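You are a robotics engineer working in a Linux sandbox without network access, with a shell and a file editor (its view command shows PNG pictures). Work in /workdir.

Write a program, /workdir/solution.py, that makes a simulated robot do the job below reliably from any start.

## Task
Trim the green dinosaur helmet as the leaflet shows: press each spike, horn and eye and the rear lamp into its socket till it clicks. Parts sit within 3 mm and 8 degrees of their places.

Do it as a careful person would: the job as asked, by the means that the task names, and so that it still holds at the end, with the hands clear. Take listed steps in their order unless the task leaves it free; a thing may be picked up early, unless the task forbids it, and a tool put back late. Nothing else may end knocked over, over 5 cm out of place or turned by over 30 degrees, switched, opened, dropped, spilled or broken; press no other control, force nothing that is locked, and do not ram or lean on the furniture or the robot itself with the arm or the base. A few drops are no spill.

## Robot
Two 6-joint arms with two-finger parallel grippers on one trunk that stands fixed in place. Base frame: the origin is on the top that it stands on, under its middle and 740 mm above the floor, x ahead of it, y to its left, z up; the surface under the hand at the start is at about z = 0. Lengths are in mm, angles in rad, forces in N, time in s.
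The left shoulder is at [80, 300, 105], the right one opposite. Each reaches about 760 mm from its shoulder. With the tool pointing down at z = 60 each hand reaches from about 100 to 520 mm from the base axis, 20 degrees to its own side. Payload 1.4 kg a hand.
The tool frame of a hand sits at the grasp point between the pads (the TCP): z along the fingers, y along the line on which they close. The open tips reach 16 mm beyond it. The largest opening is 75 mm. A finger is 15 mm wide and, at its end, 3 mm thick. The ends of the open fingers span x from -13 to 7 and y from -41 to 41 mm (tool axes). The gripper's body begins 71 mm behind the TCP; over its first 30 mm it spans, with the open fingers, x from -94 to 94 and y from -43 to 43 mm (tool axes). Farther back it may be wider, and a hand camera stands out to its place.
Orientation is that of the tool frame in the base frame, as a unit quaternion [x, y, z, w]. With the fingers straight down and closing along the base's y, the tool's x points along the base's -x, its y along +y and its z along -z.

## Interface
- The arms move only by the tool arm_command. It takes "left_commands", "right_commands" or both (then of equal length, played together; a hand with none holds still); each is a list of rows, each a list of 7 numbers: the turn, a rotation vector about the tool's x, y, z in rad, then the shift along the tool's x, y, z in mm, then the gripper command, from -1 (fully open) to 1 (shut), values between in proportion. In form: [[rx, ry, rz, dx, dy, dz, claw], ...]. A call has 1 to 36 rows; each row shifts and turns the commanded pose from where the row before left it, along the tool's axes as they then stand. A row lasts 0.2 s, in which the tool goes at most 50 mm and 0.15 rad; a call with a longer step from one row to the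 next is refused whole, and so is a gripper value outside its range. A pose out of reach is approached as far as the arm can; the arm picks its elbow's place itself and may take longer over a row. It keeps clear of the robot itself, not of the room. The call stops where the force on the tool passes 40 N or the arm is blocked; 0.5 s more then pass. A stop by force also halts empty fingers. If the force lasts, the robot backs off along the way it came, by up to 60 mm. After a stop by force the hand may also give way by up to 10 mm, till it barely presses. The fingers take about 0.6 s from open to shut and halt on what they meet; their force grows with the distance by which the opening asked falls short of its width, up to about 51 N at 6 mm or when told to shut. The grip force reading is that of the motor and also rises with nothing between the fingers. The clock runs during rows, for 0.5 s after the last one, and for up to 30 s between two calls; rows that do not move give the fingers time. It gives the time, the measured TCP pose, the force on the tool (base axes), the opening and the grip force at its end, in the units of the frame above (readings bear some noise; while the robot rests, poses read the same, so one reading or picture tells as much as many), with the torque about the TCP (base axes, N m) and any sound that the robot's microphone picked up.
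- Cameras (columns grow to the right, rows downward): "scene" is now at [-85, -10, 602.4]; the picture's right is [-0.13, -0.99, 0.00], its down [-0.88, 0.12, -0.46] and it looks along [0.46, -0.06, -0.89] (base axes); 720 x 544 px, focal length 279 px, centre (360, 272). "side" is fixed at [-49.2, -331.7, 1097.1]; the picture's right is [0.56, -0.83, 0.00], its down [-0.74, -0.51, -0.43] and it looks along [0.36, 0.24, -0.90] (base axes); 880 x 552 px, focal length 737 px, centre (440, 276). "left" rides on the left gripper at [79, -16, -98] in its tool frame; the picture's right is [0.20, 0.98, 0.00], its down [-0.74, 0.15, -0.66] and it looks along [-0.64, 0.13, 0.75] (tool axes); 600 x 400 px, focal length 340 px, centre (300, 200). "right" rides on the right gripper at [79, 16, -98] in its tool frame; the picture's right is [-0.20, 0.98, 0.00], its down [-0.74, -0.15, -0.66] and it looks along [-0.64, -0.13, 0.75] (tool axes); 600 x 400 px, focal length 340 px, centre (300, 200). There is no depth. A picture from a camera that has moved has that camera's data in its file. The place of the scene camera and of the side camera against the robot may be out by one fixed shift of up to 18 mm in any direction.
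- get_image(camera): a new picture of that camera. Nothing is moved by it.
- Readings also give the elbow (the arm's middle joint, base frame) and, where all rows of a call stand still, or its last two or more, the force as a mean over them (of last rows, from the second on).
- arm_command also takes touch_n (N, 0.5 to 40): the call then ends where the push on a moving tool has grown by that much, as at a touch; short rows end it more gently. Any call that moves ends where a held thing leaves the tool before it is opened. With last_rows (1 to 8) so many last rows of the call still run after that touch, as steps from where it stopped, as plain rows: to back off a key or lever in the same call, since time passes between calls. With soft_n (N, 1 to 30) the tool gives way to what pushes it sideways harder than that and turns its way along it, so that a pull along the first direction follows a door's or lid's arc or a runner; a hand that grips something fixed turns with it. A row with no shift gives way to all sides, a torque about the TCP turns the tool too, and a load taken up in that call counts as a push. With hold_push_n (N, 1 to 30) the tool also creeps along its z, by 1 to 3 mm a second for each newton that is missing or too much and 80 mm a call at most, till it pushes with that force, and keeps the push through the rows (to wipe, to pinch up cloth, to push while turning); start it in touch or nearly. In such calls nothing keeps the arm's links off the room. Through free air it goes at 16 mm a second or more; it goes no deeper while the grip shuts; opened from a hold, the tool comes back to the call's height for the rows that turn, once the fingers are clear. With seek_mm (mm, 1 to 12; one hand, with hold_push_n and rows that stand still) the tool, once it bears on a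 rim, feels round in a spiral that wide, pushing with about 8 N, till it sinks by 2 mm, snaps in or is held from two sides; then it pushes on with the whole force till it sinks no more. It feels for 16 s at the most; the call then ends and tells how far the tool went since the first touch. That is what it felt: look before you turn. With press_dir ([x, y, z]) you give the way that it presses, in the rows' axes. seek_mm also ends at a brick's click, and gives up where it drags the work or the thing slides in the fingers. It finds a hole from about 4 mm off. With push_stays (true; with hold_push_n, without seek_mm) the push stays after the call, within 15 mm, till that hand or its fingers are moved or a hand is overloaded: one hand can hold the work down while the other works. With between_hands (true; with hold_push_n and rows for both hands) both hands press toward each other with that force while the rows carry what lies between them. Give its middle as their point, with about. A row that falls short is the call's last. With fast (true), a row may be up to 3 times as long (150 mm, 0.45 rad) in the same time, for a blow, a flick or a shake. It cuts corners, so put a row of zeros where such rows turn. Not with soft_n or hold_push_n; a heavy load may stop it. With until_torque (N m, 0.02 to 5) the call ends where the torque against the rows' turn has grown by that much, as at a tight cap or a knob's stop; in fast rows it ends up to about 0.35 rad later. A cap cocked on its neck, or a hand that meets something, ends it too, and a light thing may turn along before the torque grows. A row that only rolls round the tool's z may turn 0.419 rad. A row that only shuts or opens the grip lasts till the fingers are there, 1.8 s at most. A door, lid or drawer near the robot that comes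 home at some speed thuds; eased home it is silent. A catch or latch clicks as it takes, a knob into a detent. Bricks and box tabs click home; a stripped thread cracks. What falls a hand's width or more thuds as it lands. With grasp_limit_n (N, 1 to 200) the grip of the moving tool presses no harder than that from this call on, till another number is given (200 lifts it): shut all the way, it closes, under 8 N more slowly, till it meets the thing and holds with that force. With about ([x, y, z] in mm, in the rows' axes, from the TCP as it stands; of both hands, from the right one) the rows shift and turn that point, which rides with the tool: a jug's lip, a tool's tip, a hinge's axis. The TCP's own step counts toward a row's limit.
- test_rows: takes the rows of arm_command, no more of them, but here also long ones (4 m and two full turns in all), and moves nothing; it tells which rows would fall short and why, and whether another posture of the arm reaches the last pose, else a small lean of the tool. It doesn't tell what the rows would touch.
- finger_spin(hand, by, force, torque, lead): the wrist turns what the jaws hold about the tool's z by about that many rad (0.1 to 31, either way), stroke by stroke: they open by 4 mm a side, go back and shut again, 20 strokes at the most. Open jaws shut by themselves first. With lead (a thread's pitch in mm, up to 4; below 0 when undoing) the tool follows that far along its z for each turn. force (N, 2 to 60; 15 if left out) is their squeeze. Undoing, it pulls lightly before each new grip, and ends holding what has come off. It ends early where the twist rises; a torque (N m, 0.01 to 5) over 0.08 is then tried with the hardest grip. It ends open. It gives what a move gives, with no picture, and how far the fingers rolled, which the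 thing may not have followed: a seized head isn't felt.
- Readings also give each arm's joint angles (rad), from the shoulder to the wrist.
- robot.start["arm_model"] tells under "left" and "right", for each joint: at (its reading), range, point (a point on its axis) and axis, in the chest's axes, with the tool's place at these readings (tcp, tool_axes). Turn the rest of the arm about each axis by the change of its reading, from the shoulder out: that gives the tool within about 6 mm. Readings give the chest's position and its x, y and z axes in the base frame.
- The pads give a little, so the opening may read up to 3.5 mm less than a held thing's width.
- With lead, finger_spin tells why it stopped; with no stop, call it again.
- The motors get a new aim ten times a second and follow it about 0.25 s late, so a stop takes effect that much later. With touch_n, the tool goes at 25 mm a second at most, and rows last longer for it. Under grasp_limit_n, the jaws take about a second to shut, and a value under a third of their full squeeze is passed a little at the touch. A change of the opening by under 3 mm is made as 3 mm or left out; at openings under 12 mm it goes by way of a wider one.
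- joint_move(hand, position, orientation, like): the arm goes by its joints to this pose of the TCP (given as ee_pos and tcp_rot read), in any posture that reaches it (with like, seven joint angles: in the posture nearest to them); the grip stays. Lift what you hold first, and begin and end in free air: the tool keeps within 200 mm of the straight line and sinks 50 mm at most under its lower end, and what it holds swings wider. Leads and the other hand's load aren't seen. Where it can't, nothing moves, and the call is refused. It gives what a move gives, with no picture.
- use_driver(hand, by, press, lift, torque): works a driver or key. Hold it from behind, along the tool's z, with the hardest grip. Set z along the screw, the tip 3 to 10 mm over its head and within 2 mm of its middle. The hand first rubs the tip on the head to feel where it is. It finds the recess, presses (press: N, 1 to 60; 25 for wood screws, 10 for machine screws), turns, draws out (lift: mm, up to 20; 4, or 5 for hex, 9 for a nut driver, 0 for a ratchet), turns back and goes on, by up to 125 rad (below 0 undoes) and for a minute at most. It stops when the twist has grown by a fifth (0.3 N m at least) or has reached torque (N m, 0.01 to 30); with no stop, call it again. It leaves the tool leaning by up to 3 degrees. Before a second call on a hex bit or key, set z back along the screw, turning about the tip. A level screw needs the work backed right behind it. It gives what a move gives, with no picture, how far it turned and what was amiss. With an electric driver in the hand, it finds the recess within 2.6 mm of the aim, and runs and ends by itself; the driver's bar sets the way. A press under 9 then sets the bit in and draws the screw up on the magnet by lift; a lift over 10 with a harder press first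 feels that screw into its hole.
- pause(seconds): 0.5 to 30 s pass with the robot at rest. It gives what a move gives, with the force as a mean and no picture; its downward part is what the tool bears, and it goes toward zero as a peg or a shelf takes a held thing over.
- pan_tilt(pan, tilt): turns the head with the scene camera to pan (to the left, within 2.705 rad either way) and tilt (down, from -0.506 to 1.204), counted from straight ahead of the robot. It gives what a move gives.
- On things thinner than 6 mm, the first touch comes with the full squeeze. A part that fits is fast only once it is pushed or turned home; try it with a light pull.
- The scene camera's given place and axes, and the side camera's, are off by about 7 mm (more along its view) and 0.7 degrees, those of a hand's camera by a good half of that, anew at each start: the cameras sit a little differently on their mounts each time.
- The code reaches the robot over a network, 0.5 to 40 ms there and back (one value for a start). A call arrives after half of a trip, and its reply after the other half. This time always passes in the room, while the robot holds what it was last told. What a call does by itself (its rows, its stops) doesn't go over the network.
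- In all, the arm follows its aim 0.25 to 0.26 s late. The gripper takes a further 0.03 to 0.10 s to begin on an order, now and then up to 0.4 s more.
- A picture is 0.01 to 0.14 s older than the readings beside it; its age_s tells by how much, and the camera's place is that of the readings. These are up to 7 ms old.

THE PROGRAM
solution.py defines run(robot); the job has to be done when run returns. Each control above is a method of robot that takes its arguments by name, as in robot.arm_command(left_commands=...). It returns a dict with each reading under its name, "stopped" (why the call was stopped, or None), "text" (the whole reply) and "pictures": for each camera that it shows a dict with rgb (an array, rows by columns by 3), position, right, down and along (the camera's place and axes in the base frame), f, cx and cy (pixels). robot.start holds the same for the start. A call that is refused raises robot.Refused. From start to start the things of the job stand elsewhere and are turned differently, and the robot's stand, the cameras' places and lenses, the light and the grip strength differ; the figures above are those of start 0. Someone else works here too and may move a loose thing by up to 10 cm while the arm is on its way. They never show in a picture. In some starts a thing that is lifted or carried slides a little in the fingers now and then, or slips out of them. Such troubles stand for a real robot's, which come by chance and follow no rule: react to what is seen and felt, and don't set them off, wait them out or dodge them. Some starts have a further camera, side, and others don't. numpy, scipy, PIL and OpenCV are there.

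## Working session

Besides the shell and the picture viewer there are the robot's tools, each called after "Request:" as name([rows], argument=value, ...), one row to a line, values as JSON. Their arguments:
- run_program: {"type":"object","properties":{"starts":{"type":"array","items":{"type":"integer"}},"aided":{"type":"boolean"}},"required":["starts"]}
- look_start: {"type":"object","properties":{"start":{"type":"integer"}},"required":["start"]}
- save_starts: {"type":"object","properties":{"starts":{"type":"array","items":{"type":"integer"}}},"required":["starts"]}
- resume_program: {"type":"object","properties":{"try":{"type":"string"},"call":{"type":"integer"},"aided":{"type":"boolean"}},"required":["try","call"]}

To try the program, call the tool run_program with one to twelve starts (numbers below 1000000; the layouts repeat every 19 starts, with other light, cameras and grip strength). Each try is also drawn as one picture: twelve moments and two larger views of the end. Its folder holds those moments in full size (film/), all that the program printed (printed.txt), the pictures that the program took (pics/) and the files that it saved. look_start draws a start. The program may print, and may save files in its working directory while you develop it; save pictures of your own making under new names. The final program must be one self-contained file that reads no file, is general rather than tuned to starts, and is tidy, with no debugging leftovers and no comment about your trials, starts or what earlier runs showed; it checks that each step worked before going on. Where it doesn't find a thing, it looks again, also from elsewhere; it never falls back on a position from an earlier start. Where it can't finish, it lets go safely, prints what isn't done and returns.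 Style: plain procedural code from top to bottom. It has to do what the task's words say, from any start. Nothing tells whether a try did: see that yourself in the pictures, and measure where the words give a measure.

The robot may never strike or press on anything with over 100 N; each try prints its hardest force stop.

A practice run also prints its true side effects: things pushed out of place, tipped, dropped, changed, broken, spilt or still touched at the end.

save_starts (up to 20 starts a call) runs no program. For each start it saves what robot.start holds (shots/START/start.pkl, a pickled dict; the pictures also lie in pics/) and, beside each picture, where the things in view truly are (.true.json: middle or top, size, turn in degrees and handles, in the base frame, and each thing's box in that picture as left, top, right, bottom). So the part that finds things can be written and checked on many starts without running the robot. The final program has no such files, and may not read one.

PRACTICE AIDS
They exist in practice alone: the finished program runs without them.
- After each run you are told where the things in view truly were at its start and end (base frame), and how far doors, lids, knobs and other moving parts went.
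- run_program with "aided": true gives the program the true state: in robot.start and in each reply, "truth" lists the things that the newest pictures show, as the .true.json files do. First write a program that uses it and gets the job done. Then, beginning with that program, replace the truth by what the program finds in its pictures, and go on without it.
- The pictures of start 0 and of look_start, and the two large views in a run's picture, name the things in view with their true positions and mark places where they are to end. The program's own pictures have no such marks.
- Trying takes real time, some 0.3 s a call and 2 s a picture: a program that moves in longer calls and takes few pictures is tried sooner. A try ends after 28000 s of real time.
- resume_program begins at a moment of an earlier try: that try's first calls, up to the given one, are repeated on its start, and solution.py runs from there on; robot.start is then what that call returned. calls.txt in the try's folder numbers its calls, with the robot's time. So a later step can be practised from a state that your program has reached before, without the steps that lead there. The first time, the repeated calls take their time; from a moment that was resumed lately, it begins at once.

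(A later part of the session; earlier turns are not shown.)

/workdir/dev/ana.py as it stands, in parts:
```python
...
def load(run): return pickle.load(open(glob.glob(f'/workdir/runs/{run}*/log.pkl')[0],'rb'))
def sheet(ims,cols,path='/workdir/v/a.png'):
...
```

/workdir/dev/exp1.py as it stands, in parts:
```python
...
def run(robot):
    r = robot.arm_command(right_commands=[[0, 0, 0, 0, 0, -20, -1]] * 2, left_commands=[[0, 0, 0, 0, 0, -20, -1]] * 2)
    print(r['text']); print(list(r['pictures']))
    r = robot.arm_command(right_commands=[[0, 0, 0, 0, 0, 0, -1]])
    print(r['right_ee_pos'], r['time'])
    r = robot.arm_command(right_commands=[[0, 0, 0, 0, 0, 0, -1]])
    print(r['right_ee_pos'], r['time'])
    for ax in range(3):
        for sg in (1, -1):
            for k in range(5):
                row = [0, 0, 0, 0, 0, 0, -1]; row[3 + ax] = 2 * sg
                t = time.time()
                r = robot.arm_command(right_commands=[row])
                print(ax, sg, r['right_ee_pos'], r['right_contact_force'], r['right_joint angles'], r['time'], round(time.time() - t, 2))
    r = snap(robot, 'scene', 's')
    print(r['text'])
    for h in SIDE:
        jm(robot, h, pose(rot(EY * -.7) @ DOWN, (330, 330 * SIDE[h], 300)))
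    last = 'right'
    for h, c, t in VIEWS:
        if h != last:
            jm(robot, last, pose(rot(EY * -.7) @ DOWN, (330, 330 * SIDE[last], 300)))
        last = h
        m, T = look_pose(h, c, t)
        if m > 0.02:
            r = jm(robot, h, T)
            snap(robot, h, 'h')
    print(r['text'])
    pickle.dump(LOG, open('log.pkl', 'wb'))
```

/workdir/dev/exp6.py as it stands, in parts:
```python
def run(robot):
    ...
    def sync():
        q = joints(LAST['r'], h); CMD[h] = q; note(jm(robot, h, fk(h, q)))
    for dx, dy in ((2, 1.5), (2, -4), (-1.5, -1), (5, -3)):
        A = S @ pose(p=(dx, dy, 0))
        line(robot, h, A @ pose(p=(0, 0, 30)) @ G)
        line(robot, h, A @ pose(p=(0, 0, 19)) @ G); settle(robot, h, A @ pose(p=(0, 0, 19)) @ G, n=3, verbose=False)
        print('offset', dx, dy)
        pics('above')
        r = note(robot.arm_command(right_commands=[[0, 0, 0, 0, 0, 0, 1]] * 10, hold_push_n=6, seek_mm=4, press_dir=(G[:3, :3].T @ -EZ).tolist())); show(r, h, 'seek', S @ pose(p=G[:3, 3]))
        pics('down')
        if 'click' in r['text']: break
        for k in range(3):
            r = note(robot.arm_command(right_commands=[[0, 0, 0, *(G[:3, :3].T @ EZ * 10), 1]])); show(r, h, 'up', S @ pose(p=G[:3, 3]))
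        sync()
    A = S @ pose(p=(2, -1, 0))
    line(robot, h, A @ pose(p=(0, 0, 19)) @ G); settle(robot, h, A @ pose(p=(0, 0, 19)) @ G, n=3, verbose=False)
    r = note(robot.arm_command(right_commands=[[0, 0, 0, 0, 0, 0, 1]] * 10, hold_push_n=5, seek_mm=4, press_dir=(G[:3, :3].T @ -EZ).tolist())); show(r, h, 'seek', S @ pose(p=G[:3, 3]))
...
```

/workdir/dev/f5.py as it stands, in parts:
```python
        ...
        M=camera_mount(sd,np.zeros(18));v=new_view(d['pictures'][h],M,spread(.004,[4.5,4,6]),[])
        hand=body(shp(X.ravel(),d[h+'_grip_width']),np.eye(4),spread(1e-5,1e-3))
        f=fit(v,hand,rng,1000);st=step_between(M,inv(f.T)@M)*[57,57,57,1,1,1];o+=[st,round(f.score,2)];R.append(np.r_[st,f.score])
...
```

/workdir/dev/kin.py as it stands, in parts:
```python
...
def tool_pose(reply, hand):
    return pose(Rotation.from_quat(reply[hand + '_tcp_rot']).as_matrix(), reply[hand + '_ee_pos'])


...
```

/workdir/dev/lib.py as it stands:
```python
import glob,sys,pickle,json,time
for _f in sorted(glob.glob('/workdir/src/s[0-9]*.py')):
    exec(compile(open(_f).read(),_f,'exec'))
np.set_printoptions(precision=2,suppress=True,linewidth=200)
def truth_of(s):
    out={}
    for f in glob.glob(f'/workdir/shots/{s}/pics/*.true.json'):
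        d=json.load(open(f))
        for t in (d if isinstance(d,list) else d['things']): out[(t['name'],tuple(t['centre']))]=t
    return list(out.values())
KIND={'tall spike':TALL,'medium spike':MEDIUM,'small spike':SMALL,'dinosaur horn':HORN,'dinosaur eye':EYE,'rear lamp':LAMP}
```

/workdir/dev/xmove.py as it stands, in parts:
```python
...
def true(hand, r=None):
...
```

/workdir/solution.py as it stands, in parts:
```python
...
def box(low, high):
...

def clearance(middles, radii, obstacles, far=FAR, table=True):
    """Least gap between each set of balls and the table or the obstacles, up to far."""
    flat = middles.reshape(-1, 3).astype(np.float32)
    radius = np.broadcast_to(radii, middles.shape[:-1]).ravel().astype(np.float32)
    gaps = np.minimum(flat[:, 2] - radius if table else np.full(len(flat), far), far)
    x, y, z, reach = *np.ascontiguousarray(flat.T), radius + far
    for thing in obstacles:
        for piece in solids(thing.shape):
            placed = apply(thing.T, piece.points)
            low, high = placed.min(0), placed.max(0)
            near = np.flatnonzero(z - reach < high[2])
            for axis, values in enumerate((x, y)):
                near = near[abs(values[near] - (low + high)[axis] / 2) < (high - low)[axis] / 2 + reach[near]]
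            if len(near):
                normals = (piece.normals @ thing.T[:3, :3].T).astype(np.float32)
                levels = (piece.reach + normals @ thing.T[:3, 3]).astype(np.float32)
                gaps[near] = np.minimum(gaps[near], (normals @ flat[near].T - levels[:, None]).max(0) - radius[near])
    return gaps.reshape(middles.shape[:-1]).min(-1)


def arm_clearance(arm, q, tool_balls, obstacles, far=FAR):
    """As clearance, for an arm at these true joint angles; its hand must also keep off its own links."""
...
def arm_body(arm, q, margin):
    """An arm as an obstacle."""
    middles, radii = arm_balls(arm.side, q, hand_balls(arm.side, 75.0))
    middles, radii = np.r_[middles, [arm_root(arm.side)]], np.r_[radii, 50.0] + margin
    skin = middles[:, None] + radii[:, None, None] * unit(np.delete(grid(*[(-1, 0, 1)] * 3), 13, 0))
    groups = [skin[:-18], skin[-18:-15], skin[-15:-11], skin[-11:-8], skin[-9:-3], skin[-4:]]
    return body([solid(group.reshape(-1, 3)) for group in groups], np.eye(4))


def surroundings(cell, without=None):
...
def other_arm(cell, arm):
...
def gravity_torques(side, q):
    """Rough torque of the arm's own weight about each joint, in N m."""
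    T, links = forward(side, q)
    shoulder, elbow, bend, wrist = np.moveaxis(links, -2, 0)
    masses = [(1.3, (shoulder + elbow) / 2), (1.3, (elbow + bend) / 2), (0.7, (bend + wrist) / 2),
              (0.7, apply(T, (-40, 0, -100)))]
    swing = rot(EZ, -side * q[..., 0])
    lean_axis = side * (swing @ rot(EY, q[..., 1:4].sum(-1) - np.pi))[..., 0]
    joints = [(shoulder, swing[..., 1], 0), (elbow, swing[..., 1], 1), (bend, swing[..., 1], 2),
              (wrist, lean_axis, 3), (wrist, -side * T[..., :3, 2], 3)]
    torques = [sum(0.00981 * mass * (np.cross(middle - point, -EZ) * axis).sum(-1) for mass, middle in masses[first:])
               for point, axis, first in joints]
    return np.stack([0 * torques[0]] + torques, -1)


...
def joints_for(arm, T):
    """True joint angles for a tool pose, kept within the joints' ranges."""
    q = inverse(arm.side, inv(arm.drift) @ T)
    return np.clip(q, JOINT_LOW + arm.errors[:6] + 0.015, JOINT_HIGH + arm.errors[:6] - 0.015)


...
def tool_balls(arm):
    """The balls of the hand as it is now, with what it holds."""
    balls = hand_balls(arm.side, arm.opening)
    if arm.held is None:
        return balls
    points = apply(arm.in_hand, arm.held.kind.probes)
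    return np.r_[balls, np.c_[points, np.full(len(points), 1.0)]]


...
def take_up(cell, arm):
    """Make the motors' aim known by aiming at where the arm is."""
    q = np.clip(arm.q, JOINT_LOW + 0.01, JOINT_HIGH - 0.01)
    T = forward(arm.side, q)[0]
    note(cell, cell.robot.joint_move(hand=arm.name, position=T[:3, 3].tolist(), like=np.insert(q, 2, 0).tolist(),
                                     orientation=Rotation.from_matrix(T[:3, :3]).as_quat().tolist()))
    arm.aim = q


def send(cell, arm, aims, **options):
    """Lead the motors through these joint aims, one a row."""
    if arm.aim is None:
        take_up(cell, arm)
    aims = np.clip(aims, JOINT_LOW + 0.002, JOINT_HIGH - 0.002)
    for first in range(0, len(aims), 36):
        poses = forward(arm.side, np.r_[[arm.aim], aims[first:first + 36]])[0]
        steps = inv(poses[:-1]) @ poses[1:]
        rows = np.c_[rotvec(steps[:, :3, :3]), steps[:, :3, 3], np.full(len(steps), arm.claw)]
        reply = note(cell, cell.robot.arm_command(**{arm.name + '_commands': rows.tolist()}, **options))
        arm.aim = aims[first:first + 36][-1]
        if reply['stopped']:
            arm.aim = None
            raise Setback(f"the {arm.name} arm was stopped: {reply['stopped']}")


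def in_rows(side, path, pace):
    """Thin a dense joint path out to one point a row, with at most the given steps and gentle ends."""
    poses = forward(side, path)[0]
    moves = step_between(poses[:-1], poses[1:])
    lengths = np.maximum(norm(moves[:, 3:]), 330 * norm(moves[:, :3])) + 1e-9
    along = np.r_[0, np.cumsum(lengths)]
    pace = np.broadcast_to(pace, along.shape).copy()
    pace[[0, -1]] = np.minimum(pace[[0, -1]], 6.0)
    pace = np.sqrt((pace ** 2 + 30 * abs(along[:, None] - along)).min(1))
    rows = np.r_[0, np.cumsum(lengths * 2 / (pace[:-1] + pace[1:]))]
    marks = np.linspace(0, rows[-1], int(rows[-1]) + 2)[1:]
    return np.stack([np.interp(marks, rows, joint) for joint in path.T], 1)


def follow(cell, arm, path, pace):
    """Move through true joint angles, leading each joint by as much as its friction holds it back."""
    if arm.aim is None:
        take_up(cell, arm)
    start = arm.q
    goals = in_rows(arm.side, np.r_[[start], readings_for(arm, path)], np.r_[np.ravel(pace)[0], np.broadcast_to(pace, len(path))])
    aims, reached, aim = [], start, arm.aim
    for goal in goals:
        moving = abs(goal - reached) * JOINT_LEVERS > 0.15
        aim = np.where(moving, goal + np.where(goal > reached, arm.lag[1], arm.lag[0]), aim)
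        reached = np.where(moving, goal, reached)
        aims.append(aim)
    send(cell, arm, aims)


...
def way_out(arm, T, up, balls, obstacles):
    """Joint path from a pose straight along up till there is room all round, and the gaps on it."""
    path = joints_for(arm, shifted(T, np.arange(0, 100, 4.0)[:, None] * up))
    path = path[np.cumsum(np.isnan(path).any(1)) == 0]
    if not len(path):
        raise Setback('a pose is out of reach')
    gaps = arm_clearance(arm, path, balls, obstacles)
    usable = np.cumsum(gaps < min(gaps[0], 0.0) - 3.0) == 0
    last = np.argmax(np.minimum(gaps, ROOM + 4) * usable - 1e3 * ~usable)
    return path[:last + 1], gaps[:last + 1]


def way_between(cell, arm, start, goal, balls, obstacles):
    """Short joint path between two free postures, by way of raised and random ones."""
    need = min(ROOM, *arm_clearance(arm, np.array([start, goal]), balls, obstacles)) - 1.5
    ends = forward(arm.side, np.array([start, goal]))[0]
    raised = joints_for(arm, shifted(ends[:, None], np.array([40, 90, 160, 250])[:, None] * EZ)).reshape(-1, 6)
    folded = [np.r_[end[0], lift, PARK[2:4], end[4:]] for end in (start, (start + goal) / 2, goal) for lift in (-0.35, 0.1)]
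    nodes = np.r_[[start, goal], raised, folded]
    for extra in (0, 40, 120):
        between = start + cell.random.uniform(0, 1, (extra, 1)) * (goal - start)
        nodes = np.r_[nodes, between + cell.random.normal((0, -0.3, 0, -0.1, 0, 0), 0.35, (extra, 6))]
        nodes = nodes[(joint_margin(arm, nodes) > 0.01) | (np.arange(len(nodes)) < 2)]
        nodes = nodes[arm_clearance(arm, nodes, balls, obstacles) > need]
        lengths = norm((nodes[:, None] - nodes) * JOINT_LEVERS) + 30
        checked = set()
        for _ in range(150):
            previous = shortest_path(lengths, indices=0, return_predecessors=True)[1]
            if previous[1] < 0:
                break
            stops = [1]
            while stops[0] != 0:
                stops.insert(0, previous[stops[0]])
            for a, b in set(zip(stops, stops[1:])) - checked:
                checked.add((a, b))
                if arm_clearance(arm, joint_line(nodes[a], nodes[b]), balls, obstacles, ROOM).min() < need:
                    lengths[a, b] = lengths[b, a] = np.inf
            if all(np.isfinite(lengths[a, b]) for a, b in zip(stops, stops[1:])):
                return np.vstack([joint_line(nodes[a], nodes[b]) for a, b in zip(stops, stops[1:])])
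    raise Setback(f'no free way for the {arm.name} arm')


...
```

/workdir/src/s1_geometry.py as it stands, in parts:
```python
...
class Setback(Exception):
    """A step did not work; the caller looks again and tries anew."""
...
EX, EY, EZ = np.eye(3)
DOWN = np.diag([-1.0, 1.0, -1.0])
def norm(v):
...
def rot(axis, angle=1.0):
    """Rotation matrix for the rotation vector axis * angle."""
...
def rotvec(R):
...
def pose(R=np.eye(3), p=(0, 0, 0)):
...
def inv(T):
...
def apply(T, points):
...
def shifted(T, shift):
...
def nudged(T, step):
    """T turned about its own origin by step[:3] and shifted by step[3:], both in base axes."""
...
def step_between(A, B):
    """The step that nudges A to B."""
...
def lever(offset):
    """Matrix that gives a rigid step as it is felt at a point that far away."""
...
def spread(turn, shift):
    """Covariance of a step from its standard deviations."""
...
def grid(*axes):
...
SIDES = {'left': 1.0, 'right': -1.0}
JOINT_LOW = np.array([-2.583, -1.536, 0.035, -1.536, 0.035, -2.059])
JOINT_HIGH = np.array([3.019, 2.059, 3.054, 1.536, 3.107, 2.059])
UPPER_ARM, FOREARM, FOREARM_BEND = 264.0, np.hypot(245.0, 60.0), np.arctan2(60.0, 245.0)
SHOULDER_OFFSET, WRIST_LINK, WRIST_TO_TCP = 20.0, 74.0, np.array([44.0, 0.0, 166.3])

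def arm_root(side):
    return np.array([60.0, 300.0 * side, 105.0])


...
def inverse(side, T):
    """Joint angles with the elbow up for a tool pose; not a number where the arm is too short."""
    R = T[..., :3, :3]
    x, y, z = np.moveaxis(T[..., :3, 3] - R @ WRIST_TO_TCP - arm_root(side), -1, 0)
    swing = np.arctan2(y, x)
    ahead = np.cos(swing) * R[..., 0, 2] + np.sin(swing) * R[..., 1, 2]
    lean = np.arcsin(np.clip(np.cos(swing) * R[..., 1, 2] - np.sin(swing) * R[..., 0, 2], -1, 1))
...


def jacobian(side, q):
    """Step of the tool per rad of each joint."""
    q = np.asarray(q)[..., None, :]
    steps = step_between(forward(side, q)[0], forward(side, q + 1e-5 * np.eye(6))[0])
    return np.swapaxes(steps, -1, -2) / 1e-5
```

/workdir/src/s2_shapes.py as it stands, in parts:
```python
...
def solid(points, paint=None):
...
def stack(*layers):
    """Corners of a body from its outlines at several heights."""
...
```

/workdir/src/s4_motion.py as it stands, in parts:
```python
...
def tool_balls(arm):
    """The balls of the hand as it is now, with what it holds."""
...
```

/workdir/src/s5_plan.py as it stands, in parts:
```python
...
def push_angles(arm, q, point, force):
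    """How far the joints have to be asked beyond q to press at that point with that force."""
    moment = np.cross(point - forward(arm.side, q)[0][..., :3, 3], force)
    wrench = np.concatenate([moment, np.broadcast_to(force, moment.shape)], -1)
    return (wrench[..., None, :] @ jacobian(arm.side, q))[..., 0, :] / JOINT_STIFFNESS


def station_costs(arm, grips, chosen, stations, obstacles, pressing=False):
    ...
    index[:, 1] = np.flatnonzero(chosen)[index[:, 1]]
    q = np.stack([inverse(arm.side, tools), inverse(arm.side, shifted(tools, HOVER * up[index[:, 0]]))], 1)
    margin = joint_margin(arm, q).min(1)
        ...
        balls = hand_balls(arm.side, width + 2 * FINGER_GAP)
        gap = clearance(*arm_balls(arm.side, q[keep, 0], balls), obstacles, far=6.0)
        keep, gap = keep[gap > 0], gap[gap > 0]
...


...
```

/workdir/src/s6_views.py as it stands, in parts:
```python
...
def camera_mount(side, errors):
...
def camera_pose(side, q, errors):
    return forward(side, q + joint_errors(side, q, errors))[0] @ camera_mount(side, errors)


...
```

```bash
cd /workdir; cp -r src src_v1; python - <<'EOF'
import re
def sub(f,a,b,n=1):
    s=open(f).read(); assert a in s,(f,a); open(f,'w').write(s.replace(a,b) if n==0 else s.replace(a,b,n))
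f='src/s1_geometry.py'
s=open(f).read();s=s[:s.index('def arm_root')]+'''def mounted(side):
    """An arm's chain as the robot takes it to be: its side and the pose of its foot."""
    return Record(side=side, base=pose(p=(60.0, 300.0 * side, 105.0)))


def forward(chain, q):
    """Tool pose, and the places of shoulder, elbow, wrist bend and wrist centre."""
    side, q = chain.side, np.moveaxis(np.asarray(q, float), -1, 0)
    swing = rot(EZ, -side * q[0])

    def link(length, angle):
        return length * (np.sin(angle)[..., None] * swing[..., 0] + np.cos(angle)[..., None] * EZ)

    pitch = q[1] + q[2] + q[3]
    shoulder = SHOULDER_OFFSET * swing[..., 0]
    elbow = shoulder + link(UPPER_ARM, q[1])
    bend = elbow + link(FOREARM, q[1] + q[2] - FOREARM_BEND)
    wrist = bend + link(WRIST_LINK, pitch)
    R = swing @ rot(EY, pitch - np.pi) @ rot(EX, side * (q[4] - np.pi / 2)) @ rot(EZ, side * q[5]) @ DOWN
    links = np.stack([shoulder, elbow, bend, wrist], -2)
    return chain.base @ pose(R, wrist + R @ WRIST_TO_TCP), apply(chain.base, links)


def inverse(chain, T):
    """Joint angles with the elbow up for a tool pose; not a number where the arm is too short."""
    side, T = chain.side, inv(chain.base) @ T
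    R = T[..., :3, :3]
    x, y, z = np.moveaxis(T[..., :3, 3] - R @ WRIST_TO_TCP, -1, 0)
'''+s[s.index('    swing = np.arctan2(y, x)'):]
s=s.replace('def jacobian(side, q)','def jacobian(chain, q)').replace('forward(side, q)[0], forward(side, q + 1e-5','forward(chain, q)[0], forward(chain, q + 1e-5')
open(f,'w').write(s)
EOF
cat > src/s3_room.py <<'EOF'


# ---------------------------------------------------------------- clearance
# The arm is a set of balls (x, y, z, radius) whose radii include a safety margin.

# A finger's sections from the tip back: depth, back edge, inner face and outer face.
FINGER = np.array([(16.7, -6.9, 0.1, 2.85), (3.2, -19.0, 0.1, 5.33), (-10.7, -31.4, 0.9, 7.7),
                   (-45.0, -60.5, 3.0, 22.0), (-56.0, -84.0, 3.0, 25.0), (-66.0, -94.0, 3.0, 25.0)])
FINGER_FRONT = 4.1
GRIPPER_BALLS = np.r_[np.c_[grid((-82, -57, -32, -7), (-30, 0, 30), (-83,)), np.full(12, 18)],
                      [(-44, 0, z, 37) for z in (-115, -145, -175)],
                      [(x, 0, z, r) for x, z, r in ((5, -130, 16), (30, -122, 17), (55, -114, 20), (84, -105, 22))]]
FAR = 40.0


def finger_section(z):
    """Back edge and thickness of a finger at that depth."""
    depth, back, _, thickness = FINGER[::-1].T
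    return np.interp(z, depth, back), np.interp(z, depth, thickness)


def finger_balls():
    balls = []
    for z in (15, 10, 4, -3, -12, -24, -38, -56):
        back, thickness = finger_section(z)
        radius = thickness / 2
        balls += [(x, radius, z, radius + 0.8 + (15 - z) * 0.05)
                  for x in np.linspace(FINGER_FRONT + 1 - radius, back + radius, 3 if z > 5 else 4)]
    return np.array(balls)


FINGER_BALLS = finger_balls()


def hand_shape(opening):
    """The fingers and the palm as the hand's own camera sees them."""
    sections = [grid((back, FINGER_FRONT), (opening / 2 + inner, opening / 2 + outer), (z,))
                for z, back, inner, outer in FINGER]
    pieces = [solid(np.vstack(sections[first:last]) * (1, side, 1), paint)
              for first, last, paint in ((0, 3, 'black'), (2, 4, 'black'), (3, 6, None)) for side in (1, -1)]
    return pieces + [solid(box((-94, -70, -90), (9, 70, -60)))]


def hand_balls(side, opening):
    finger = FINGER_BALLS + (0, opening / 2, 0, 0)
    gripper = GRIPPER_BALLS.copy()
    gripper[:, 1] -= side * 0.2 * np.maximum(gripper[:, 0], 0)
    return np.r_[finger, finger * (1, -1, 1, 1), gripper]


def arm_balls(arm, q, tool_balls):
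    """Middles and radii of the balls of an arm, from the tool's to those of the upper arm."""
    T, links = forward(arm, q)
    blend = [(0, 0, 0, 1), (0, 0, 0.5, 0.5)] + [(0, t, 1 - t, 0) for t in np.linspace(0, 1, 6)]
    blend += [(t, 1 - t, 0, 0) for t in (0.2, 0.42)]
    radii = [46, 46, 46, 42, 42, 46, 52, 56, 50, 46]
    return np.concatenate([apply(T, tool_balls[:, :3]), blend @ links], -2), np.r_[tool_balls[:, 3], radii]


EOF
python - <<'EOF'
s=open('/workdir/src_v1/s3_room.py').read();s=s[s.index('def clearance'):]
s=s.replace('arm_balls(arm.side,','arm_balls(arm,').replace('[arm_root(arm.side)]','[arm.base[:3, 3]]')
open('/workdir/src/s3_room.py','a').write(s)
EOF
cd dev; cat > t1.py <<'EOF'
import pickle,cv2,numpy as np
from ana import *
ims=[]
for s in (3,8,16):
    L=pickle.load(open(f'../runs/009_start{s}/log.pkl','rb'))
    E=[e for e in L if e['tag']=='scene'];ims.append(E[0]['pic']['rgb'][:440,60:]);
    E=[e for e in L if e['tag']=='survey'];ims+= [E[1]['pic']['rgb']]
sheet([ims[k] for k in (0,2,4,1,3,5)],3)
EOF
python t1.py
```

```text
(no output)
```

View /workdir/v/a.png

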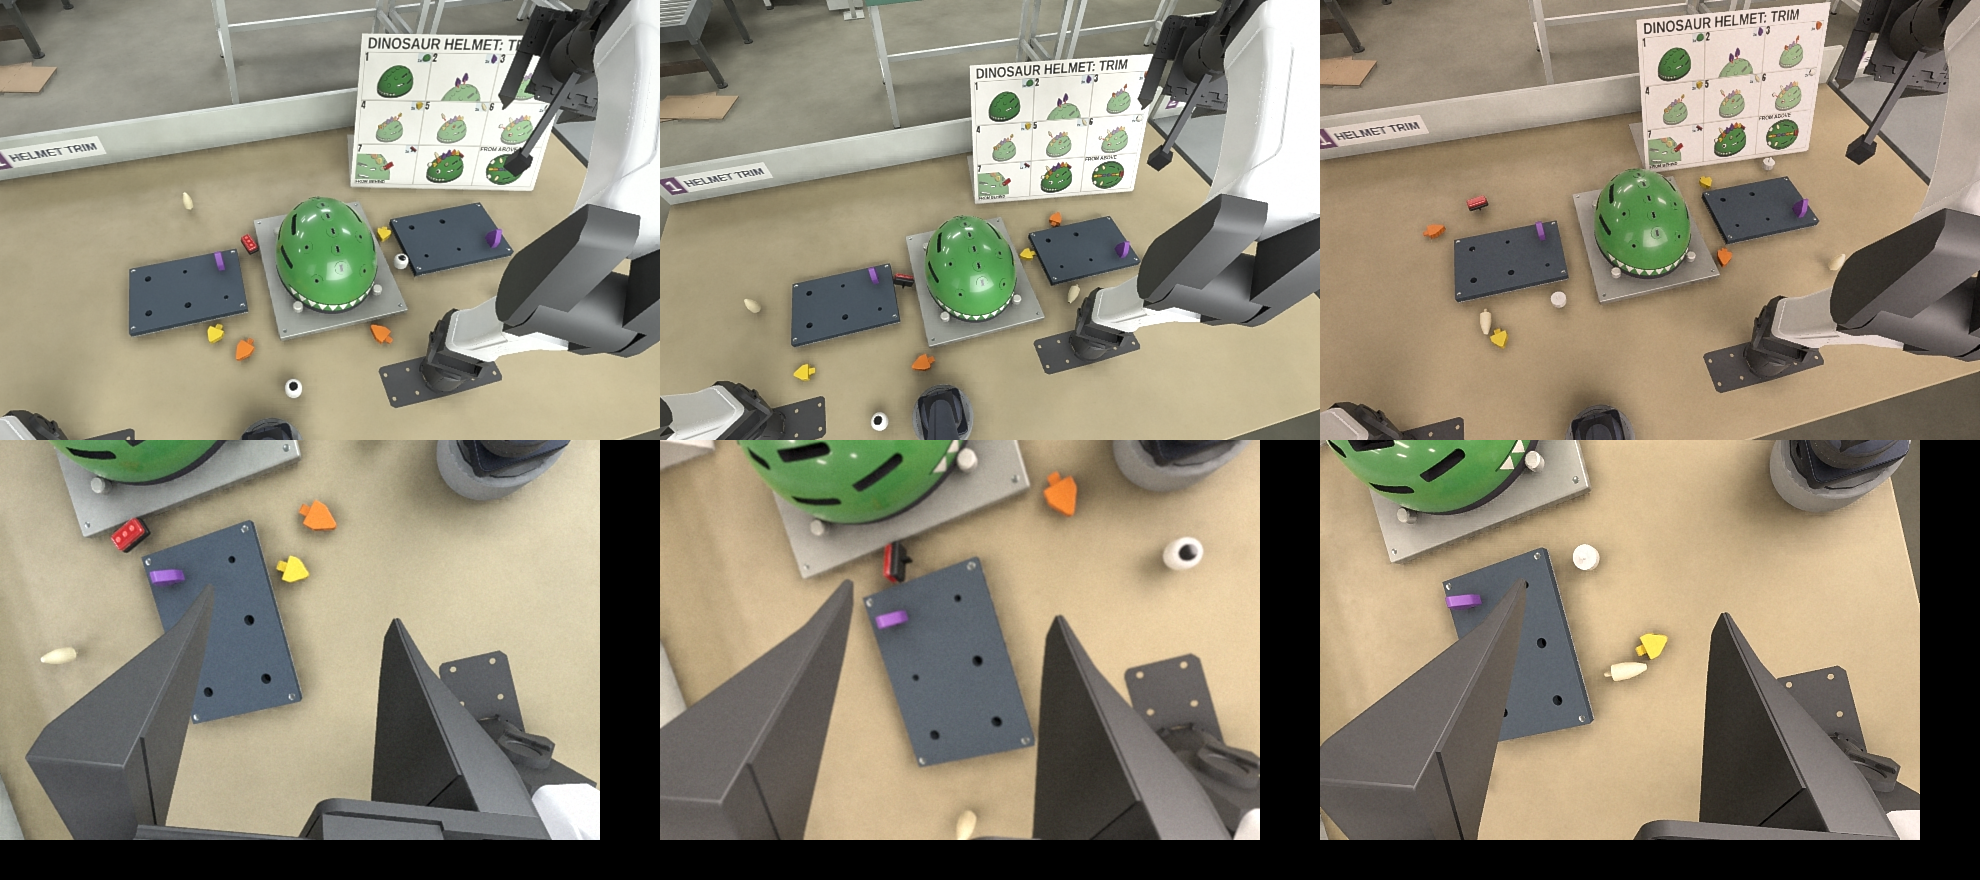

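```bash
cd /workdir; cat > src/s4_motion.py <<'EOF'


# ---------------------------------------------------------------- the arms as they truly stand
# arm.q is the reading and arm.aim what the motors were told. arm.errors holds the joints' offsets, the step of the
# camera on its mount, the joints' sag and the step of the arm's foot. A close picture may shift arm.base further,
# which then holds until the arm travels on.

PARK = np.array([-0.6, -0.35, 1.55, 1.0, np.pi / 2, 0.0])
JOINT_LEVERS = np.array([420.0, 440.0, 360.0, 260.0, 190.0, 130.0])
FRICTION_LAG = np.radians([0.25, 0.6, 0.55, 0.55, 0.45, 0.35])
ERRORS_USUAL = np.r_[np.zeros(12), 0, 0.0006, 0.002, 0.011, 0.008, 0, np.zeros(6)]
ERRORS_SPREAD = np.r_[0.012, [0.025] * 2, [0.035] * 3, [0.0035] * 3, 4, 3, 5, 1e-6, 0.0004, 0.001, [0.004] * 3,
                      [0.005] * 3, 7, 5, 4]
ROOM = 16.0


def new_arm(name, reply):
    arm = Record(name=name, side=SIDES[name], base=mounted(SIDES[name]).base, aim=None, claw=-1.0, way_up=EZ,
                 errors=ERRORS_USUAL, errors_cov=np.diag(ERRORS_SPREAD ** 2), sights=[], held=None)
    take_reading(arm, reply)
    return arm


def take_reading(arm, reply):
    """The tool's pose reads more steadily than the joints do, so it is used to sharpen them."""
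    q, chain = np.delete(np.array(reply[arm.name + '_joint angles'], float), 2), mounted(arm.side)
    read = pose(Rotation.from_quat(reply[arm.name + '_tcp_rot']).as_matrix(), reply[arm.name + '_ee_pos'])
    scale = np.repeat((1.0, 0.01), 3)
    slopes = np.r_[scale[:, None] * jacobian(chain, q), np.eye(6)]
    arm.q = q + np.linalg.pinv(slopes)[:, :6] @ (scale * step_between(forward(chain, q)[0], read))
    arm.opening = reply[arm.name + '_grip_width']


def gravity_torques(side, q):
    """Rough torque of the arm's own weight about each joint, in N m."""
    T, links = forward(mounted(side), q)
    shoulder, elbow, bend, wrist = np.moveaxis(links, -2, 0)
    masses = [(1.3, (shoulder + elbow) / 2), (1.3, (elbow + bend) / 2), (0.7, (bend + wrist) / 2),
              (0.7, apply(T, (-40, 0, -100)))]
    swing = rot(EZ, -side * q[..., 0])
    lean_axis = side * (swing @ rot(EY, q[..., 1:4].sum(-1) - np.pi))[..., 0]
    joints = [(shoulder, swing[..., 1], 0), (elbow, swing[..., 1], 1), (bend, swing[..., 1], 2),
              (wrist, lean_axis, 3), (wrist, -side * T[..., :3, 2], 3)]
    torques = [sum(0.00981 * mass * (np.cross(middle - point, -EZ) * axis).sum(-1) for mass, middle in masses[first:])
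               for point, axis, first in joints]
    return np.stack([0 * torques[0]] + torques, -1)


def joint_errors(side, q, errors):
    return errors[..., :6] + errors[..., 12:18] * gravity_torques(side, q)


def calibrated_base(side, errors):
    return nudged(mounted(side).base, errors[..., 18:])


def true_joints(arm):
    return arm.q + joint_errors(arm.side, arm.q, arm.errors)


def tool_pose(arm):
    return forward(arm, true_joints(arm))[0]


def readings_for(arm, q):
    return q - joint_errors(arm.side, q - arm.errors[:6], arm.errors)


def joint_margin(arm, q):
    q = readings_for(arm, q)
    return np.nan_to_num(np.minimum(q - JOINT_LOW, JOINT_HIGH - q).min(-1), nan=-1.0)


def joints_for(arm, T):
    """True joint angles for a tool pose, kept within the joints' ranges."""
    q = inverse(arm, T)
    errors = q - readings_for(arm, q)
    return np.clip(q, JOINT_LOW + errors + 0.012, JOINT_HIGH + errors - 0.012)


def tool_balls(arm):
    """The balls of the hand as it is now, with what it holds."""
    balls = hand_balls(arm.side, arm.opening)
    if arm.held is None:
        return balls
    points = apply(arm.in_hand, arm.held.kind.probes)
    return np.r_[balls, np.c_[points, np.full(len(points), 1.0)]]


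# ---------------------------------------------------------------- moving

def note(cell, reply):
    for arm in cell.arms:
        take_reading(arm, reply)
    cell.clicked = cell.clicked or 'snap' in reply['text'] or 'click' in reply['text']
    return reply


def take_up(cell, arm):
    """Make the motors' aim known by aiming at where the arm is."""
    q = np.clip(arm.q, JOINT_LOW + 0.01, JOINT_HIGH - 0.01)
    T = forward(mounted(arm.side), q)[0]
    note(cell, cell.robot.joint_move(hand=arm.name, position=T[:3, 3].tolist(), like=np.insert(q, 2, 0).tolist(),
                                     orientation=Rotation.from_matrix(T[:3, :3]).as_quat().tolist()))
    arm.aim = q


def send(cell, arm, aims, **options):
    """Lead the motors through these joint aims, one a row."""
    if arm.aim is None:
        take_up(cell, arm)
    aims = np.clip(aims, JOINT_LOW + 0.002, JOINT_HIGH - 0.002)
    for first in range(0, len(aims), 36):
        poses = forward(mounted(arm.side), np.r_[[arm.aim], aims[first:first + 36]])[0]
        steps = inv(poses[:-1]) @ poses[1:]
        rows = np.c_[rotvec(steps[:, :3, :3]), steps[:, :3, 3], np.full(len(steps), arm.claw)]
        reply = note(cell, cell.robot.arm_command(**{arm.name + '_commands': rows.tolist()}, **options))
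        arm.aim = aims[first:first + 36][-1]
        if reply['stopped']:
            arm.aim = None
            raise Setback(f"the {arm.name} arm was stopped: {reply['stopped']}")


def in_rows(arm, path, pace):
    """Thin a dense joint path out to one point a row, with at most the given steps and gentle ends."""
    poses = forward(arm, path)[0]
    moves = step_between(poses[:-1], poses[1:])
    lengths = np.maximum(norm(moves[:, 3:]), 330 * norm(moves[:, :3])) + 1e-9
    along = np.r_[0, np.cumsum(lengths)]
    pace = np.broadcast_to(pace, along.shape).copy()
    pace[[0, -1]] = np.minimum(pace[[0, -1]], 6.0)
    pace = np.sqrt((pace ** 2 + 30 * abs(along[:, None] - along)).min(1))
    rows = np.r_[0, np.cumsum(lengths * 2 / (pace[:-1] + pace[1:]))]
    marks = np.linspace(0, rows[-1], int(rows[-1]) + 2)[1:]
    return np.stack([np.interp(marks, rows, joint) for joint in path.T], 1)


def follow(cell, arm, path, pace):
    """Move through true joint angles, leading each joint by as much as its friction holds it back."""
    if arm.aim is None:
        take_up(cell, arm)
    pace = np.broadcast_to(pace, len(path))
    aims, reached, aim = [], arm.q, arm.aim
    for goal in in_rows(arm, np.r_[[arm.q], readings_for(arm, path)], np.r_[pace[0], pace]):
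        moving = abs(goal - reached) * JOINT_LEVERS > 0.15
        aim = np.where(moving, goal + np.sign(goal - reached) * FRICTION_LAG, aim)
        reached = np.where(moving, goal, reached)
        aims.append(aim)
    send(cell, arm, aims)


def joint_line(a, b):
    return np.linspace(a, b, int(norm((b - a) * JOINT_LEVERS) / 10) + 2)[1:]


def way_out(arm, T, up, balls, obstacles):
    """Joint path from a pose straight along up till there is room all round."""
    path = joints_for(arm, shifted(T, np.arange(0, 100, 4.0)[:, None] * up))
    path = path[np.cumsum(np.isnan(path).any(1)) == 0]
    if not len(path):
        raise Setback('a pose is out of reach')
    gaps = arm_clearance(arm, path, balls, obstacles)
    usable = np.cumsum(gaps < min(gaps[0], 0.0) - 3.0) == 0
    return path[:np.argmax(np.minimum(gaps, ROOM + 4) * usable - 1e3 * ~usable) + 1]


def way_between(cell, arm, start, goal, balls, obstacles):
    """Short joint path between two free postures, by way of raised and random ones."""
    need = min(ROOM, *arm_clearance(arm, np.array([start, goal]), balls, obstacles)) - 1.5
    ends = forward(arm, np.array([start, goal]))[0]
    raised = joints_for(arm, shifted(ends[:, None], np.array([40, 90, 160, 250])[:, None] * EZ)).reshape(-1, 6)
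    folded = [np.r_[end[0], lift, PARK[2:4], end[4:]]
              for end in (start, (start + goal) / 2, goal) for lift in (-0.35, 0.1)]
    nodes = np.r_[[start, goal], raised, folded]
    for extra in (0, 40, 120):
        between = start + cell.random.uniform(0, 1, (extra, 1)) * (goal - start)
        nodes = np.r_[nodes, between + cell.random.normal((0, -0.3, 0, -0.1, 0, 0), 0.35, (extra, 6))]
        nodes = nodes[(joint_margin(arm, nodes) > 0.01) | (np.arange(len(nodes)) < 2)]
        nodes = nodes[arm_clearance(arm, nodes, balls, obstacles) > need]
        lengths = norm((nodes[:, None] - nodes) * JOINT_LEVERS) + 30
        checked = set()
        for _ in range(150):
            previous = shortest_path(lengths, indices=0, return_predecessors=True)[1]
            if previous[1] < 0:
                break
            stops = [1]
            while stops[0] != 0:
                stops.insert(0, previous[stops[0]])
            for a, b in set(zip(stops, stops[1:])) - checked:
                checked.add((a, b))
                if arm_clearance(arm, joint_line(nodes[a], nodes[b]), balls, obstacles, ROOM).min() < need:
                    lengths[a, b] = lengths[b, a] = np.inf
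            if all(np.isfinite(lengths[a, b]) for a, b in zip(stops, stops[1:])):
                return np.vstack([joint_line(nodes[a], nodes[b]) for a, b in zip(stops, stops[1:])])
    raise Setback(f'no free way for the {arm.name} arm')


def obstacles_for(cell, arm):
    other = other_arm(cell, arm)
    return surroundings(cell, arm.held) + [arm_body(other, true_joints(other), 20.0)]


def travel(cell, arm, goal, up=EZ):
    """Move to a tool pose round all obstacles, leaving along arm.way_up and arriving against up."""
    obstacles, balls = obstacles_for(cell, arm), tool_balls(arm)
    leaving = way_out(arm, tool_pose(arm), arm.way_up, balls, obstacles)
    gaps = arm_clearance(arm, leaving, balls, obstacles)
    arm.base = calibrated_base(arm.side, arm.errors)
    arriving = way_out(arm, goal, up, balls, obstacles)[::-1]
    path = np.r_[way_between(cell, arm, leaving[-1], arriving[0], balls, obstacles), arriving]
    gaps = np.r_[gaps, arm_clearance(arm, path, balls, obstacles)]
    arm.way_up = up
    follow(cell, arm, np.r_[leaving, path], np.clip(1.3 * gaps, 9.0, 42.0))


def park(cell, arm):
    if norm((true_joints(arm) - PARK) * JOINT_LEVERS) > 60:
        travel(cell, arm, forward(arm, PARK)[0])


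def set_opening(cell, arm, opening):
    arm.claw = float(np.clip(1 - opening / 37.5, -1, 1))
    if arm.aim is None:
        take_up(cell, arm)
    send(cell, arm, [arm.aim])
EOF
cat > src/s8_calibrate.py <<'EOF'


# ---------------------------------------------------------------- calibration
# Every sight of the helmet or a tray ties an arm's readings to where its camera truly was; every sight of the
# fingers ties the camera to the hand.

JOINT_PLAY = 0.002


def camera_slopes(arm, q):
    """Camera poses at these readings, and how they move with the arm's errors."""
    nudge = np.r_[[0 * ERRORS_SPREAD], np.diag(ERRORS_SPREAD * 1e-3)]
    poses = camera_pose(arm.side, q[..., None, :] + nudge[:, :1] * 0, arm.errors + nudge)
    slopes = step_between(poses[..., :1, :, :], poses[..., 1:, :, :]) / (ERRORS_SPREAD[:, None] * 1e-3)
    return poses[..., 0, :, :], np.swapaxes(slopes, -1, -2)


def play_spread(slopes):
    """What no calibration foretells about a camera's pose."""
    return JOINT_PLAY ** 2 * slopes[..., :6] @ np.swapaxes(slopes[..., :6], -1, -2) + spread(0.001, 0.4)


def calibrate(cell, rounds=2):
    """Fit both arms' errors and the poses of the helmet and the trays to all sights so far."""
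    things, count = [cell.helmet] + cell.trays, len(ERRORS_SPREAD)
    arm_slots = [slice(count * a, count * (a + 1)) for a in range(2)]
    slots = {id(thing): slice(2 * count + 6 * t, 2 * count + 6 * t + 6) for t, thing in enumerate(things)}
    for _ in range(rounds):
        told = block_diag(*[np.diag(ERRORS_SPREAD ** -2)] * 2, *[np.linalg.inv(thing.first_cov) for thing in things])
        pull = told @ np.concatenate([ERRORS_USUAL - arm.errors for arm in cell.arms]
                                     + [step_between(thing.T, thing.first_T) for thing in things])
        for arm, arm_slot in zip(cell.arms, arm_slots):
            poses, slopes = camera_slopes(arm, np.array([sight.q for sight in arm.sights]).reshape(-1, 6))
            for sight, C, slope in zip(arm.sights, poses, slopes):
                moves = np.zeros((6, len(told)))
                if sight.thing is None:
                    C, T, play = camera_mount(arm.side, arm.errors), np.eye(4), spread(0.001, 0.2)
                    slope = np.eye(count)[6:12]
                else:
                    T, play = sight.thing.T, play_spread(slope)
                    moves[:, slots[id(sight.thing)]] = -np.eye(6)
                reach, miss = lever(T[:3, 3] - C[:3, 3]), step_between(C @ sight.seen, T)
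                moves[:, arm_slot] = reach @ slope
                weight = np.linalg.solve(np.eye(6) + sight.told @ reach @ play @ reach.T, sight.told)
                sight.misfit, new = miss @ weight @ miss, sight.misfit is None
                weight = weight if new else weight / (1 + sight.misfit / 20)
                told += moves.T @ weight @ moves
                pull += moves.T @ weight @ miss
        step, cov = np.linalg.solve(told, pull), np.linalg.inv(told)
        anchor = slots[id(cell.helmet)]
        cov = cov - cov[:, anchor] @ np.linalg.solve(cov[anchor, anchor] + spread(0.002, 1.0), cov[anchor])
        for arm, slot in zip(cell.arms, arm_slots):
            arm.errors, arm.errors_cov = arm.errors + step[slot], cov[slot, slot]
            arm.base = calibrated_base(arm.side, arm.errors)
        for thing in things:
            slot = slots[id(thing)]
            thing.T, thing.cov = nudged(thing.T, step[slot]), cov[slot, slot]
EOF
python - <<'EOF'
def sub(f,a,b):
    s=open(f).read(); assert a in s,(f,a); open(f,'w').write(s.replace(a,b))
f='/workdir/src/s6_views.py'
sub(f,"""    return forward(side, q + joint_errors(side, q, errors))[0] @ camera_mount(side, errors)""","""    chain = Record(side=side, base=calibrated_base(side, errors))
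    return forward(chain, q + joint_errors(side, q, errors))[0] @ camera_mount(side, errors)""")
f='/workdir/src/s5_plan.py'
s=open(f).read();s=s.replace('forward(arm.side,','forward(arm,').replace('jacobian(arm.side,','jacobian(arm,').replace('inverse(arm.side,','inverse(arm,').replace('arm_balls(arm.side,','arm_balls(arm,');open(f,'w').write(s)
f='/workdir/src/s6_views.py'
s=open(f).read();s=s.replace('inverse(arm.side,','inverse(arm,');open(f,'w').write(s)
EOF
python -c "
import pickle
d=pickle.load(open('shots/3/start.pkl','rb'));print({k:v for k,v in d.items() if k.startswith('left')});p=d['pictures']['left'];print({k:v for k,v in p.items() if k!='rgb'})
for s in range(19):
    d=pickle.load(open(f'shots/{s}/start.pkl','rb'));print(d['left_ee_pos'],d['right_ee_pos'],end=' ')"
```

```text
{'left_ee_pos': [396.5, 295.2, 106.2], 'left_tcp_rot': [-0.002, 1.0, -0.003, -0.008], 'left_contact_force': [0.6, 0.4, -0.1], 'left_moment': [-0.02, 0.01, 0.01], 'left_grip_width': 74.9, 'left_gripper_force': 0.0, 'left_joint angles': [0.009, 0.438, 0.0, 1.365, 1.354, 1.562, 0.012], 'left_elbow': [192.1, 299.1, 343.9]}
{'position': array([319. , 278.9, 205.7]), 'right': array([-0.2057,  0.9786, -0.006 ]), 'down': array([0.7486, 0.1614, 0.6431]), 'along': array([ 0.6303,  0.1278, -0.7657]), 'f': 339.8, 'cx': 300.0, 'cy': 200.0, 'age_s': 0.045}
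[397.3, 295.3, 114.8] [301.3, -421.1, 118.8] [397.5, 295.5, 111.1] [296.0, -429.7, 117.9] [398.0, 294.7, 112.2] [396.7, -295.5, 119.0] [396.5, 295.2, 106.2] [398.6, -294.5, 120.7] [398.1, 294.6, 112.8] [396.8, -295.4, 119.1] [397.1, 294.7, 112.0] [397.9, -295.7, 119.1] [396.6, 294.7, 113.4] [395.7, -295.5, 120.2] [396.9, 294.6, 116.6] [206.6, -529.0, 116.8] [396.0, 295.4, 112.7] [398.0, -295.0, 119.1] [397.7, 294.9, 106.8] [397.2, -295.4, 119.2] [395.4, 294.6, 117.0] [291.8, -374.2, 123.1] [393.7, 295.4, 114.9] [397.1, -295.3, 119.5] [397.7, 295.2, 113.0] [384.6, -453.6, 120.9] [396.3, 295.7, 112.3] [396.2, -294.8, 118.7] [395.9, 296.3, 112.5] [398.4, -295.1, 124.4] [397.4, 294.7, 117.1] [255.7, -481.1, 123.7] [394.9, 295.2, 112.7] [397.3, -295.4, 119.1] [393.4, 295.1, 113.6] [393.7, -433.3, 120.9] [392.4, 294.9, 118.0] [292.1, -374.0, 123.0] 
```

```bash
cd /workdir/dev; export OMP_NUM_THREADS=1; cat > col2.py <<'EOF'
from vis import *
from collections import defaultdict
D=defaultdict(list)
def feats(rgb):
    rgb=rgb.astype(np.float32)+8;a=np.log(rgb[...,0]/rgb[...,1]);b=np.log(rgb[...,2]/rgb[...,1]);l=np.log(rgb[...,1])
    t=(a>0)&(a<.2)&(b>-.33)&(b<-.12)&(l>4.3)
    F=np.dstack([a,b,l]);m=np.median(F[t],0);return F-m,m
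def add(pic,truth,cam):
    F,m=feats(pic['rgb']);D['table '+cam].append(m)
    for t in truth:
        l,tp,r,b=t['box'];w=F[max(tp,0):b+1,max(l,0):r+1].reshape(-1,3)
        if len(w)<40: continue
        n=t['name']
        d={'tall spike':w[:,1]+w[:,0],'medium spike':w[:,0]-w[:,1],'small spike':-w[:,1],'rear lamp':w[:,0],'dinosaur horn':w[:,2],'dinosaur eye':w[:,2]+w[:,1],'dinosaur helmet':-w[:,0],'leaflet':w[:,2]}[n]
        D[n+(' s' if cam=='scene' else ' h')].append(np.median(w[np.argsort(-d)[:len(w)//4]],0))
for s in range(19):
    d=pickle.load(open(f'../shots/{s}/start.pkl','rb'))
    for c in('scene','left','right'): add(d['pictures'][c],json.load(open(f'../shots/{s}/pics/000_{c}.true.json'))['things'],c)
for s in (3,8,16):
    for e in pickle.load(open(f'../runs/009_start{s}/log.pkl','rb')):
        if e['tag'] in('cal','survey','scene'):
            tr=e['truth'];add(e['pic'],[t for t in tr if 'box' in t],e['cam'])
for k in sorted(D): print(f'{k:20s}',len(D[k]),*np.percentile(D[k],(5,50,95),axis=0).T)
EOF
python col2.py
```

```text
Traceback (most recent call last):
  File "/workdir/dev/col2.py", line 18, in <module>
    for c in('scene','left','right'): add(d['pictures'][c],json.load(open(f'../shots/{s}/pics/000_{c}.true.json'))['things'],c)
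                                      ~~~^^^^^^^^^^^^^^^^^^^^^^^^^^^^^^^^^^^^^^^^^^^^^^^^^^^^^^^^^^^^^^^^^^^^^^^^^^^^^^^^^^^^^^
  File "/workdir/dev/col2.py", line 11, in add
    l,tp,r,b=t['box'];w=F[max(tp,0):b+1,max(l,0):r+1].reshape(-1,3)
             ~^^^^^^^
KeyError: 'box'
```

```bash
cd /workdir/dev; export OMP_NUM_THREADS=1; sed -i "s/    for t in truth:/    for t in [t for t in truth if 'box' in t]:/" col2.py; python col2.py; python -c "
import pickle
e=[e for e in pickle.load(open('../runs/009_start3/log.pkl','rb')) if e['tag']=='survey'][1];print(e['truth'][:3])"
```

```text
dinosaur eye h       14 [-0.07 -0.07 -0.04] [0.15 0.18 0.2 ] [0.17 0.29 0.51]
dinosaur eye s       32 [-0.07 -0.06 -0.03] [0.13 0.17 0.19] [0.21 0.32 0.64]
dinosaur helmet h    16 [-0.67 -0.61 -0.34] [-0.43 -0.41 -0.22] [-0.49 -0.23 -0.13]
dinosaur helmet s    19 [-0.63 -0.62 -0.59] [-0.45 -0.4  -0.39] [-0.06 -0.01  0.22]
dinosaur horn h      16 [-0.07 -0.05 -0.02] [0.   0.08 0.11] [0.16 0.29 0.34]
dinosaur horn s      32 [-0.06 -0.03  0.01] [-0.01  0.04  0.09] [0.08 0.29 0.55]
leaflet h            19 [-0.07 -0.06 -0.06] [0.16 0.17 0.19] [0.21 0.35 0.51]
leaflet s            19 [-0.07 -0.06 -0.03] [0.13 0.18 0.2 ] [0.23 0.34 0.66]
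medium spike h       12 [0.41 0.47 0.5 ] [-0.69 -0.63 -0.44] [-0.61 -0.4  -0.14]
medium spike s       35 [0.35 0.43 0.49] [-0.69 -0.54 -0.34] [-0.71 -0.2  -0.01]
rear lamp h          5 [0.78 0.86 1.17] [0.16 0.18 0.19] [-1.13 -0.92 -0.89]
rear lamp s          19 [0.46 0.82 1.16] [0.1  0.16 0.18] [-1.14 -0.88 -0.58]
small spike h        15 [0.04 0.07 0.09] [-0.96 -0.89 -0.74] [-0.41 -0.02  0.27]
small spike s        36 [-0.03  0.04  0.09] [-0.99 -0.8  -0.61] [-0.22  0.21  0.46]
table left           49 [0.05 0.1  0.13] [-0.24 -0.21 -0.17] [4.97 5.21 5.32]
table right          49 [0.05 0.06 0.13] [-0.23 -0.2  -0.18] [4.84 5.11 5.32]
table scene          25 [0.03 0.06 0.14] [-0.22 -0.19 -0.17] [4.88 5.18 5.3 ]
tall spike h         11 [0.31 0.34 0.36] [0.78 0.83 0.85] [-1.33 -1.06 -0.6 ]
tall spike s         27 [0.25 0.28 0.37] [0.69 0.74 0.8 ] [-1.2  -0.55 -0.32]
[{'name': 'small spike', 'centre': [221.0, 59.0, 6.0], 'size': [12.0, 28.0, 37.0], 'yaw': -177.0, 'tilt': 90, 'foot_top_z': [0.0, 12.0]}, {'name': 'medium spike', 'centre': [150.0, -227.0, 6.0], 'size': [12.0, 28.0, 44.0], 'yaw': 62.0, 'tilt': 90, 'foot_top_z': [0.0, 12.0]}, {'name': 'tall spike', 'centre': [358.0, 30.0, 33.0], 'size': [12.0, 28.0, 52.0], 'yaw': -90.0, 'tilt': 0, 'foot_top_z': [7.0, 59.0]}]
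```

```bash
cd /workdir/dev; export OMP_NUM_THREADS=1; cat > p1.py <<'EOF'
from vis import *
L=pickle.load(open('../runs/004_start0/log.pkl','rb'))
print([type(x).__name__ for x in L[0]],[x if not isinstance(x,dict) else list(x) for x in L[0]])
print([str(e[0])[:30] for e in L[:23]])
EOF
python p1.py; cat exp3.py | head -50
```

```text
['str', 'str', 'dict'] ['small', 'left', ['stopped', 'text', 'taken', 'truth', 'pictures']]
['small', 'small', 'small', 'medium', 'medium', 'medium', 'tall', 'tall', 'tall', 'tall', 'tall', 'tall', 'eye', 'eye', 'eye', 'eye', 'horn', 'horn', 'horn', 'lamp', 'horn2', 'horn2', 'leaf']
HC = np.array([370., -120, 15])
def plan():
    P = []
    for hand in ('right', 'left'):
        for el, azs in ((88, [0]), (68, range(0, 360, 45)), (48, range(0, 360, 30)), (28, range(0, 360, 30))):
            for az in azs:
                d0 = np.array([np.cos(np.radians(el)) * np.cos(np.radians(az)), np.cos(np.radians(el)) * np.sin(np.radians(az)), np.sin(np.radians(el))])
                t = HC + (0, 0, 40) + d0 * 70
                c = t + d0 * 190
                best = None
                v = unit([0, -85 / 340, 1])
                R0 = Rotation.align_vectors([-d0], [v])[0].as_matrix()
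                for a in np.arange(0, 6.28, .05):
                    T = pose(rot(d0 * a) @ R0, c) @ inv(mount(hand))
                    m = joint_margin(ik(hand, T))
                    pts = apply(T, [(0, 41, 16), (0, -41, 16), (-94, 65, -71), (-94, -65, -71), (0, 65, -71), (0, -65, -71), (100, 0, -100), (-80, 0, -240)])
                    hl = (((pts - HC) / (145, 125, 155)) ** 2).sum(1).min()
                    if pts[:, 2].min() < 85 or hl < 1 or (pts[:, 0] > np.where(pts[:, 1] < -110, 540, 640)).any(): continue
                    if m > .05 and (best is None or m > best[0]):
                        best = (m, T)
                if best and (el > 50 or np.sin(np.radians(az)) * SIDE[hand] > -.1): P.append((f'{el}/{az}', hand, best[1]))
    return P
def run(robot):
    home = {h: pose(rot(EY * -.7) @ DOWN, (330, 330 * SIDE[h], 300)) for h in SIDE}
    for h in SIDE: jm(robot, h, home[h])
    for h in SIDE:
        jm(robot, h, pose(rot(EY * -.1) @ DOWN, (250, (330 if h == 'left' else -400), 120)) @ pose(rot(EZ * (-1.2 if h == 'right' else -1))))
        for g in (-1, -.5, 0, .25, .5, .68, 1, -1):
            r = robot.arm_command(**{h + '_commands': [[0, 0, 0, 0, 0, 0, g]] * 2})
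            print(g, r[h + '_grip_width'], r[h + '_gripper_force'])
            LOG.append(('gpose', None, r)); snap(robot, h, 'finger')
        jm(robot, h, home[h])
    for tag, h, T in plan():
        U = T.copy(); U[:3, 3] += unit(T[:3, 3] - HC) * 40 + (0, 0, 20)
        ok = joint_margin(ik(h, U)) > 0
        if ok: jm(robot, h, U)
        r = jm(robot, h, T); LOG.append(('pose', None, r)); snap(robot, h, tag)
        if ok: jm(robot, h, U)
        jm(robot, h, home[h])
    pickle.dump(LOG, open('log.pkl', 'wb'))
```

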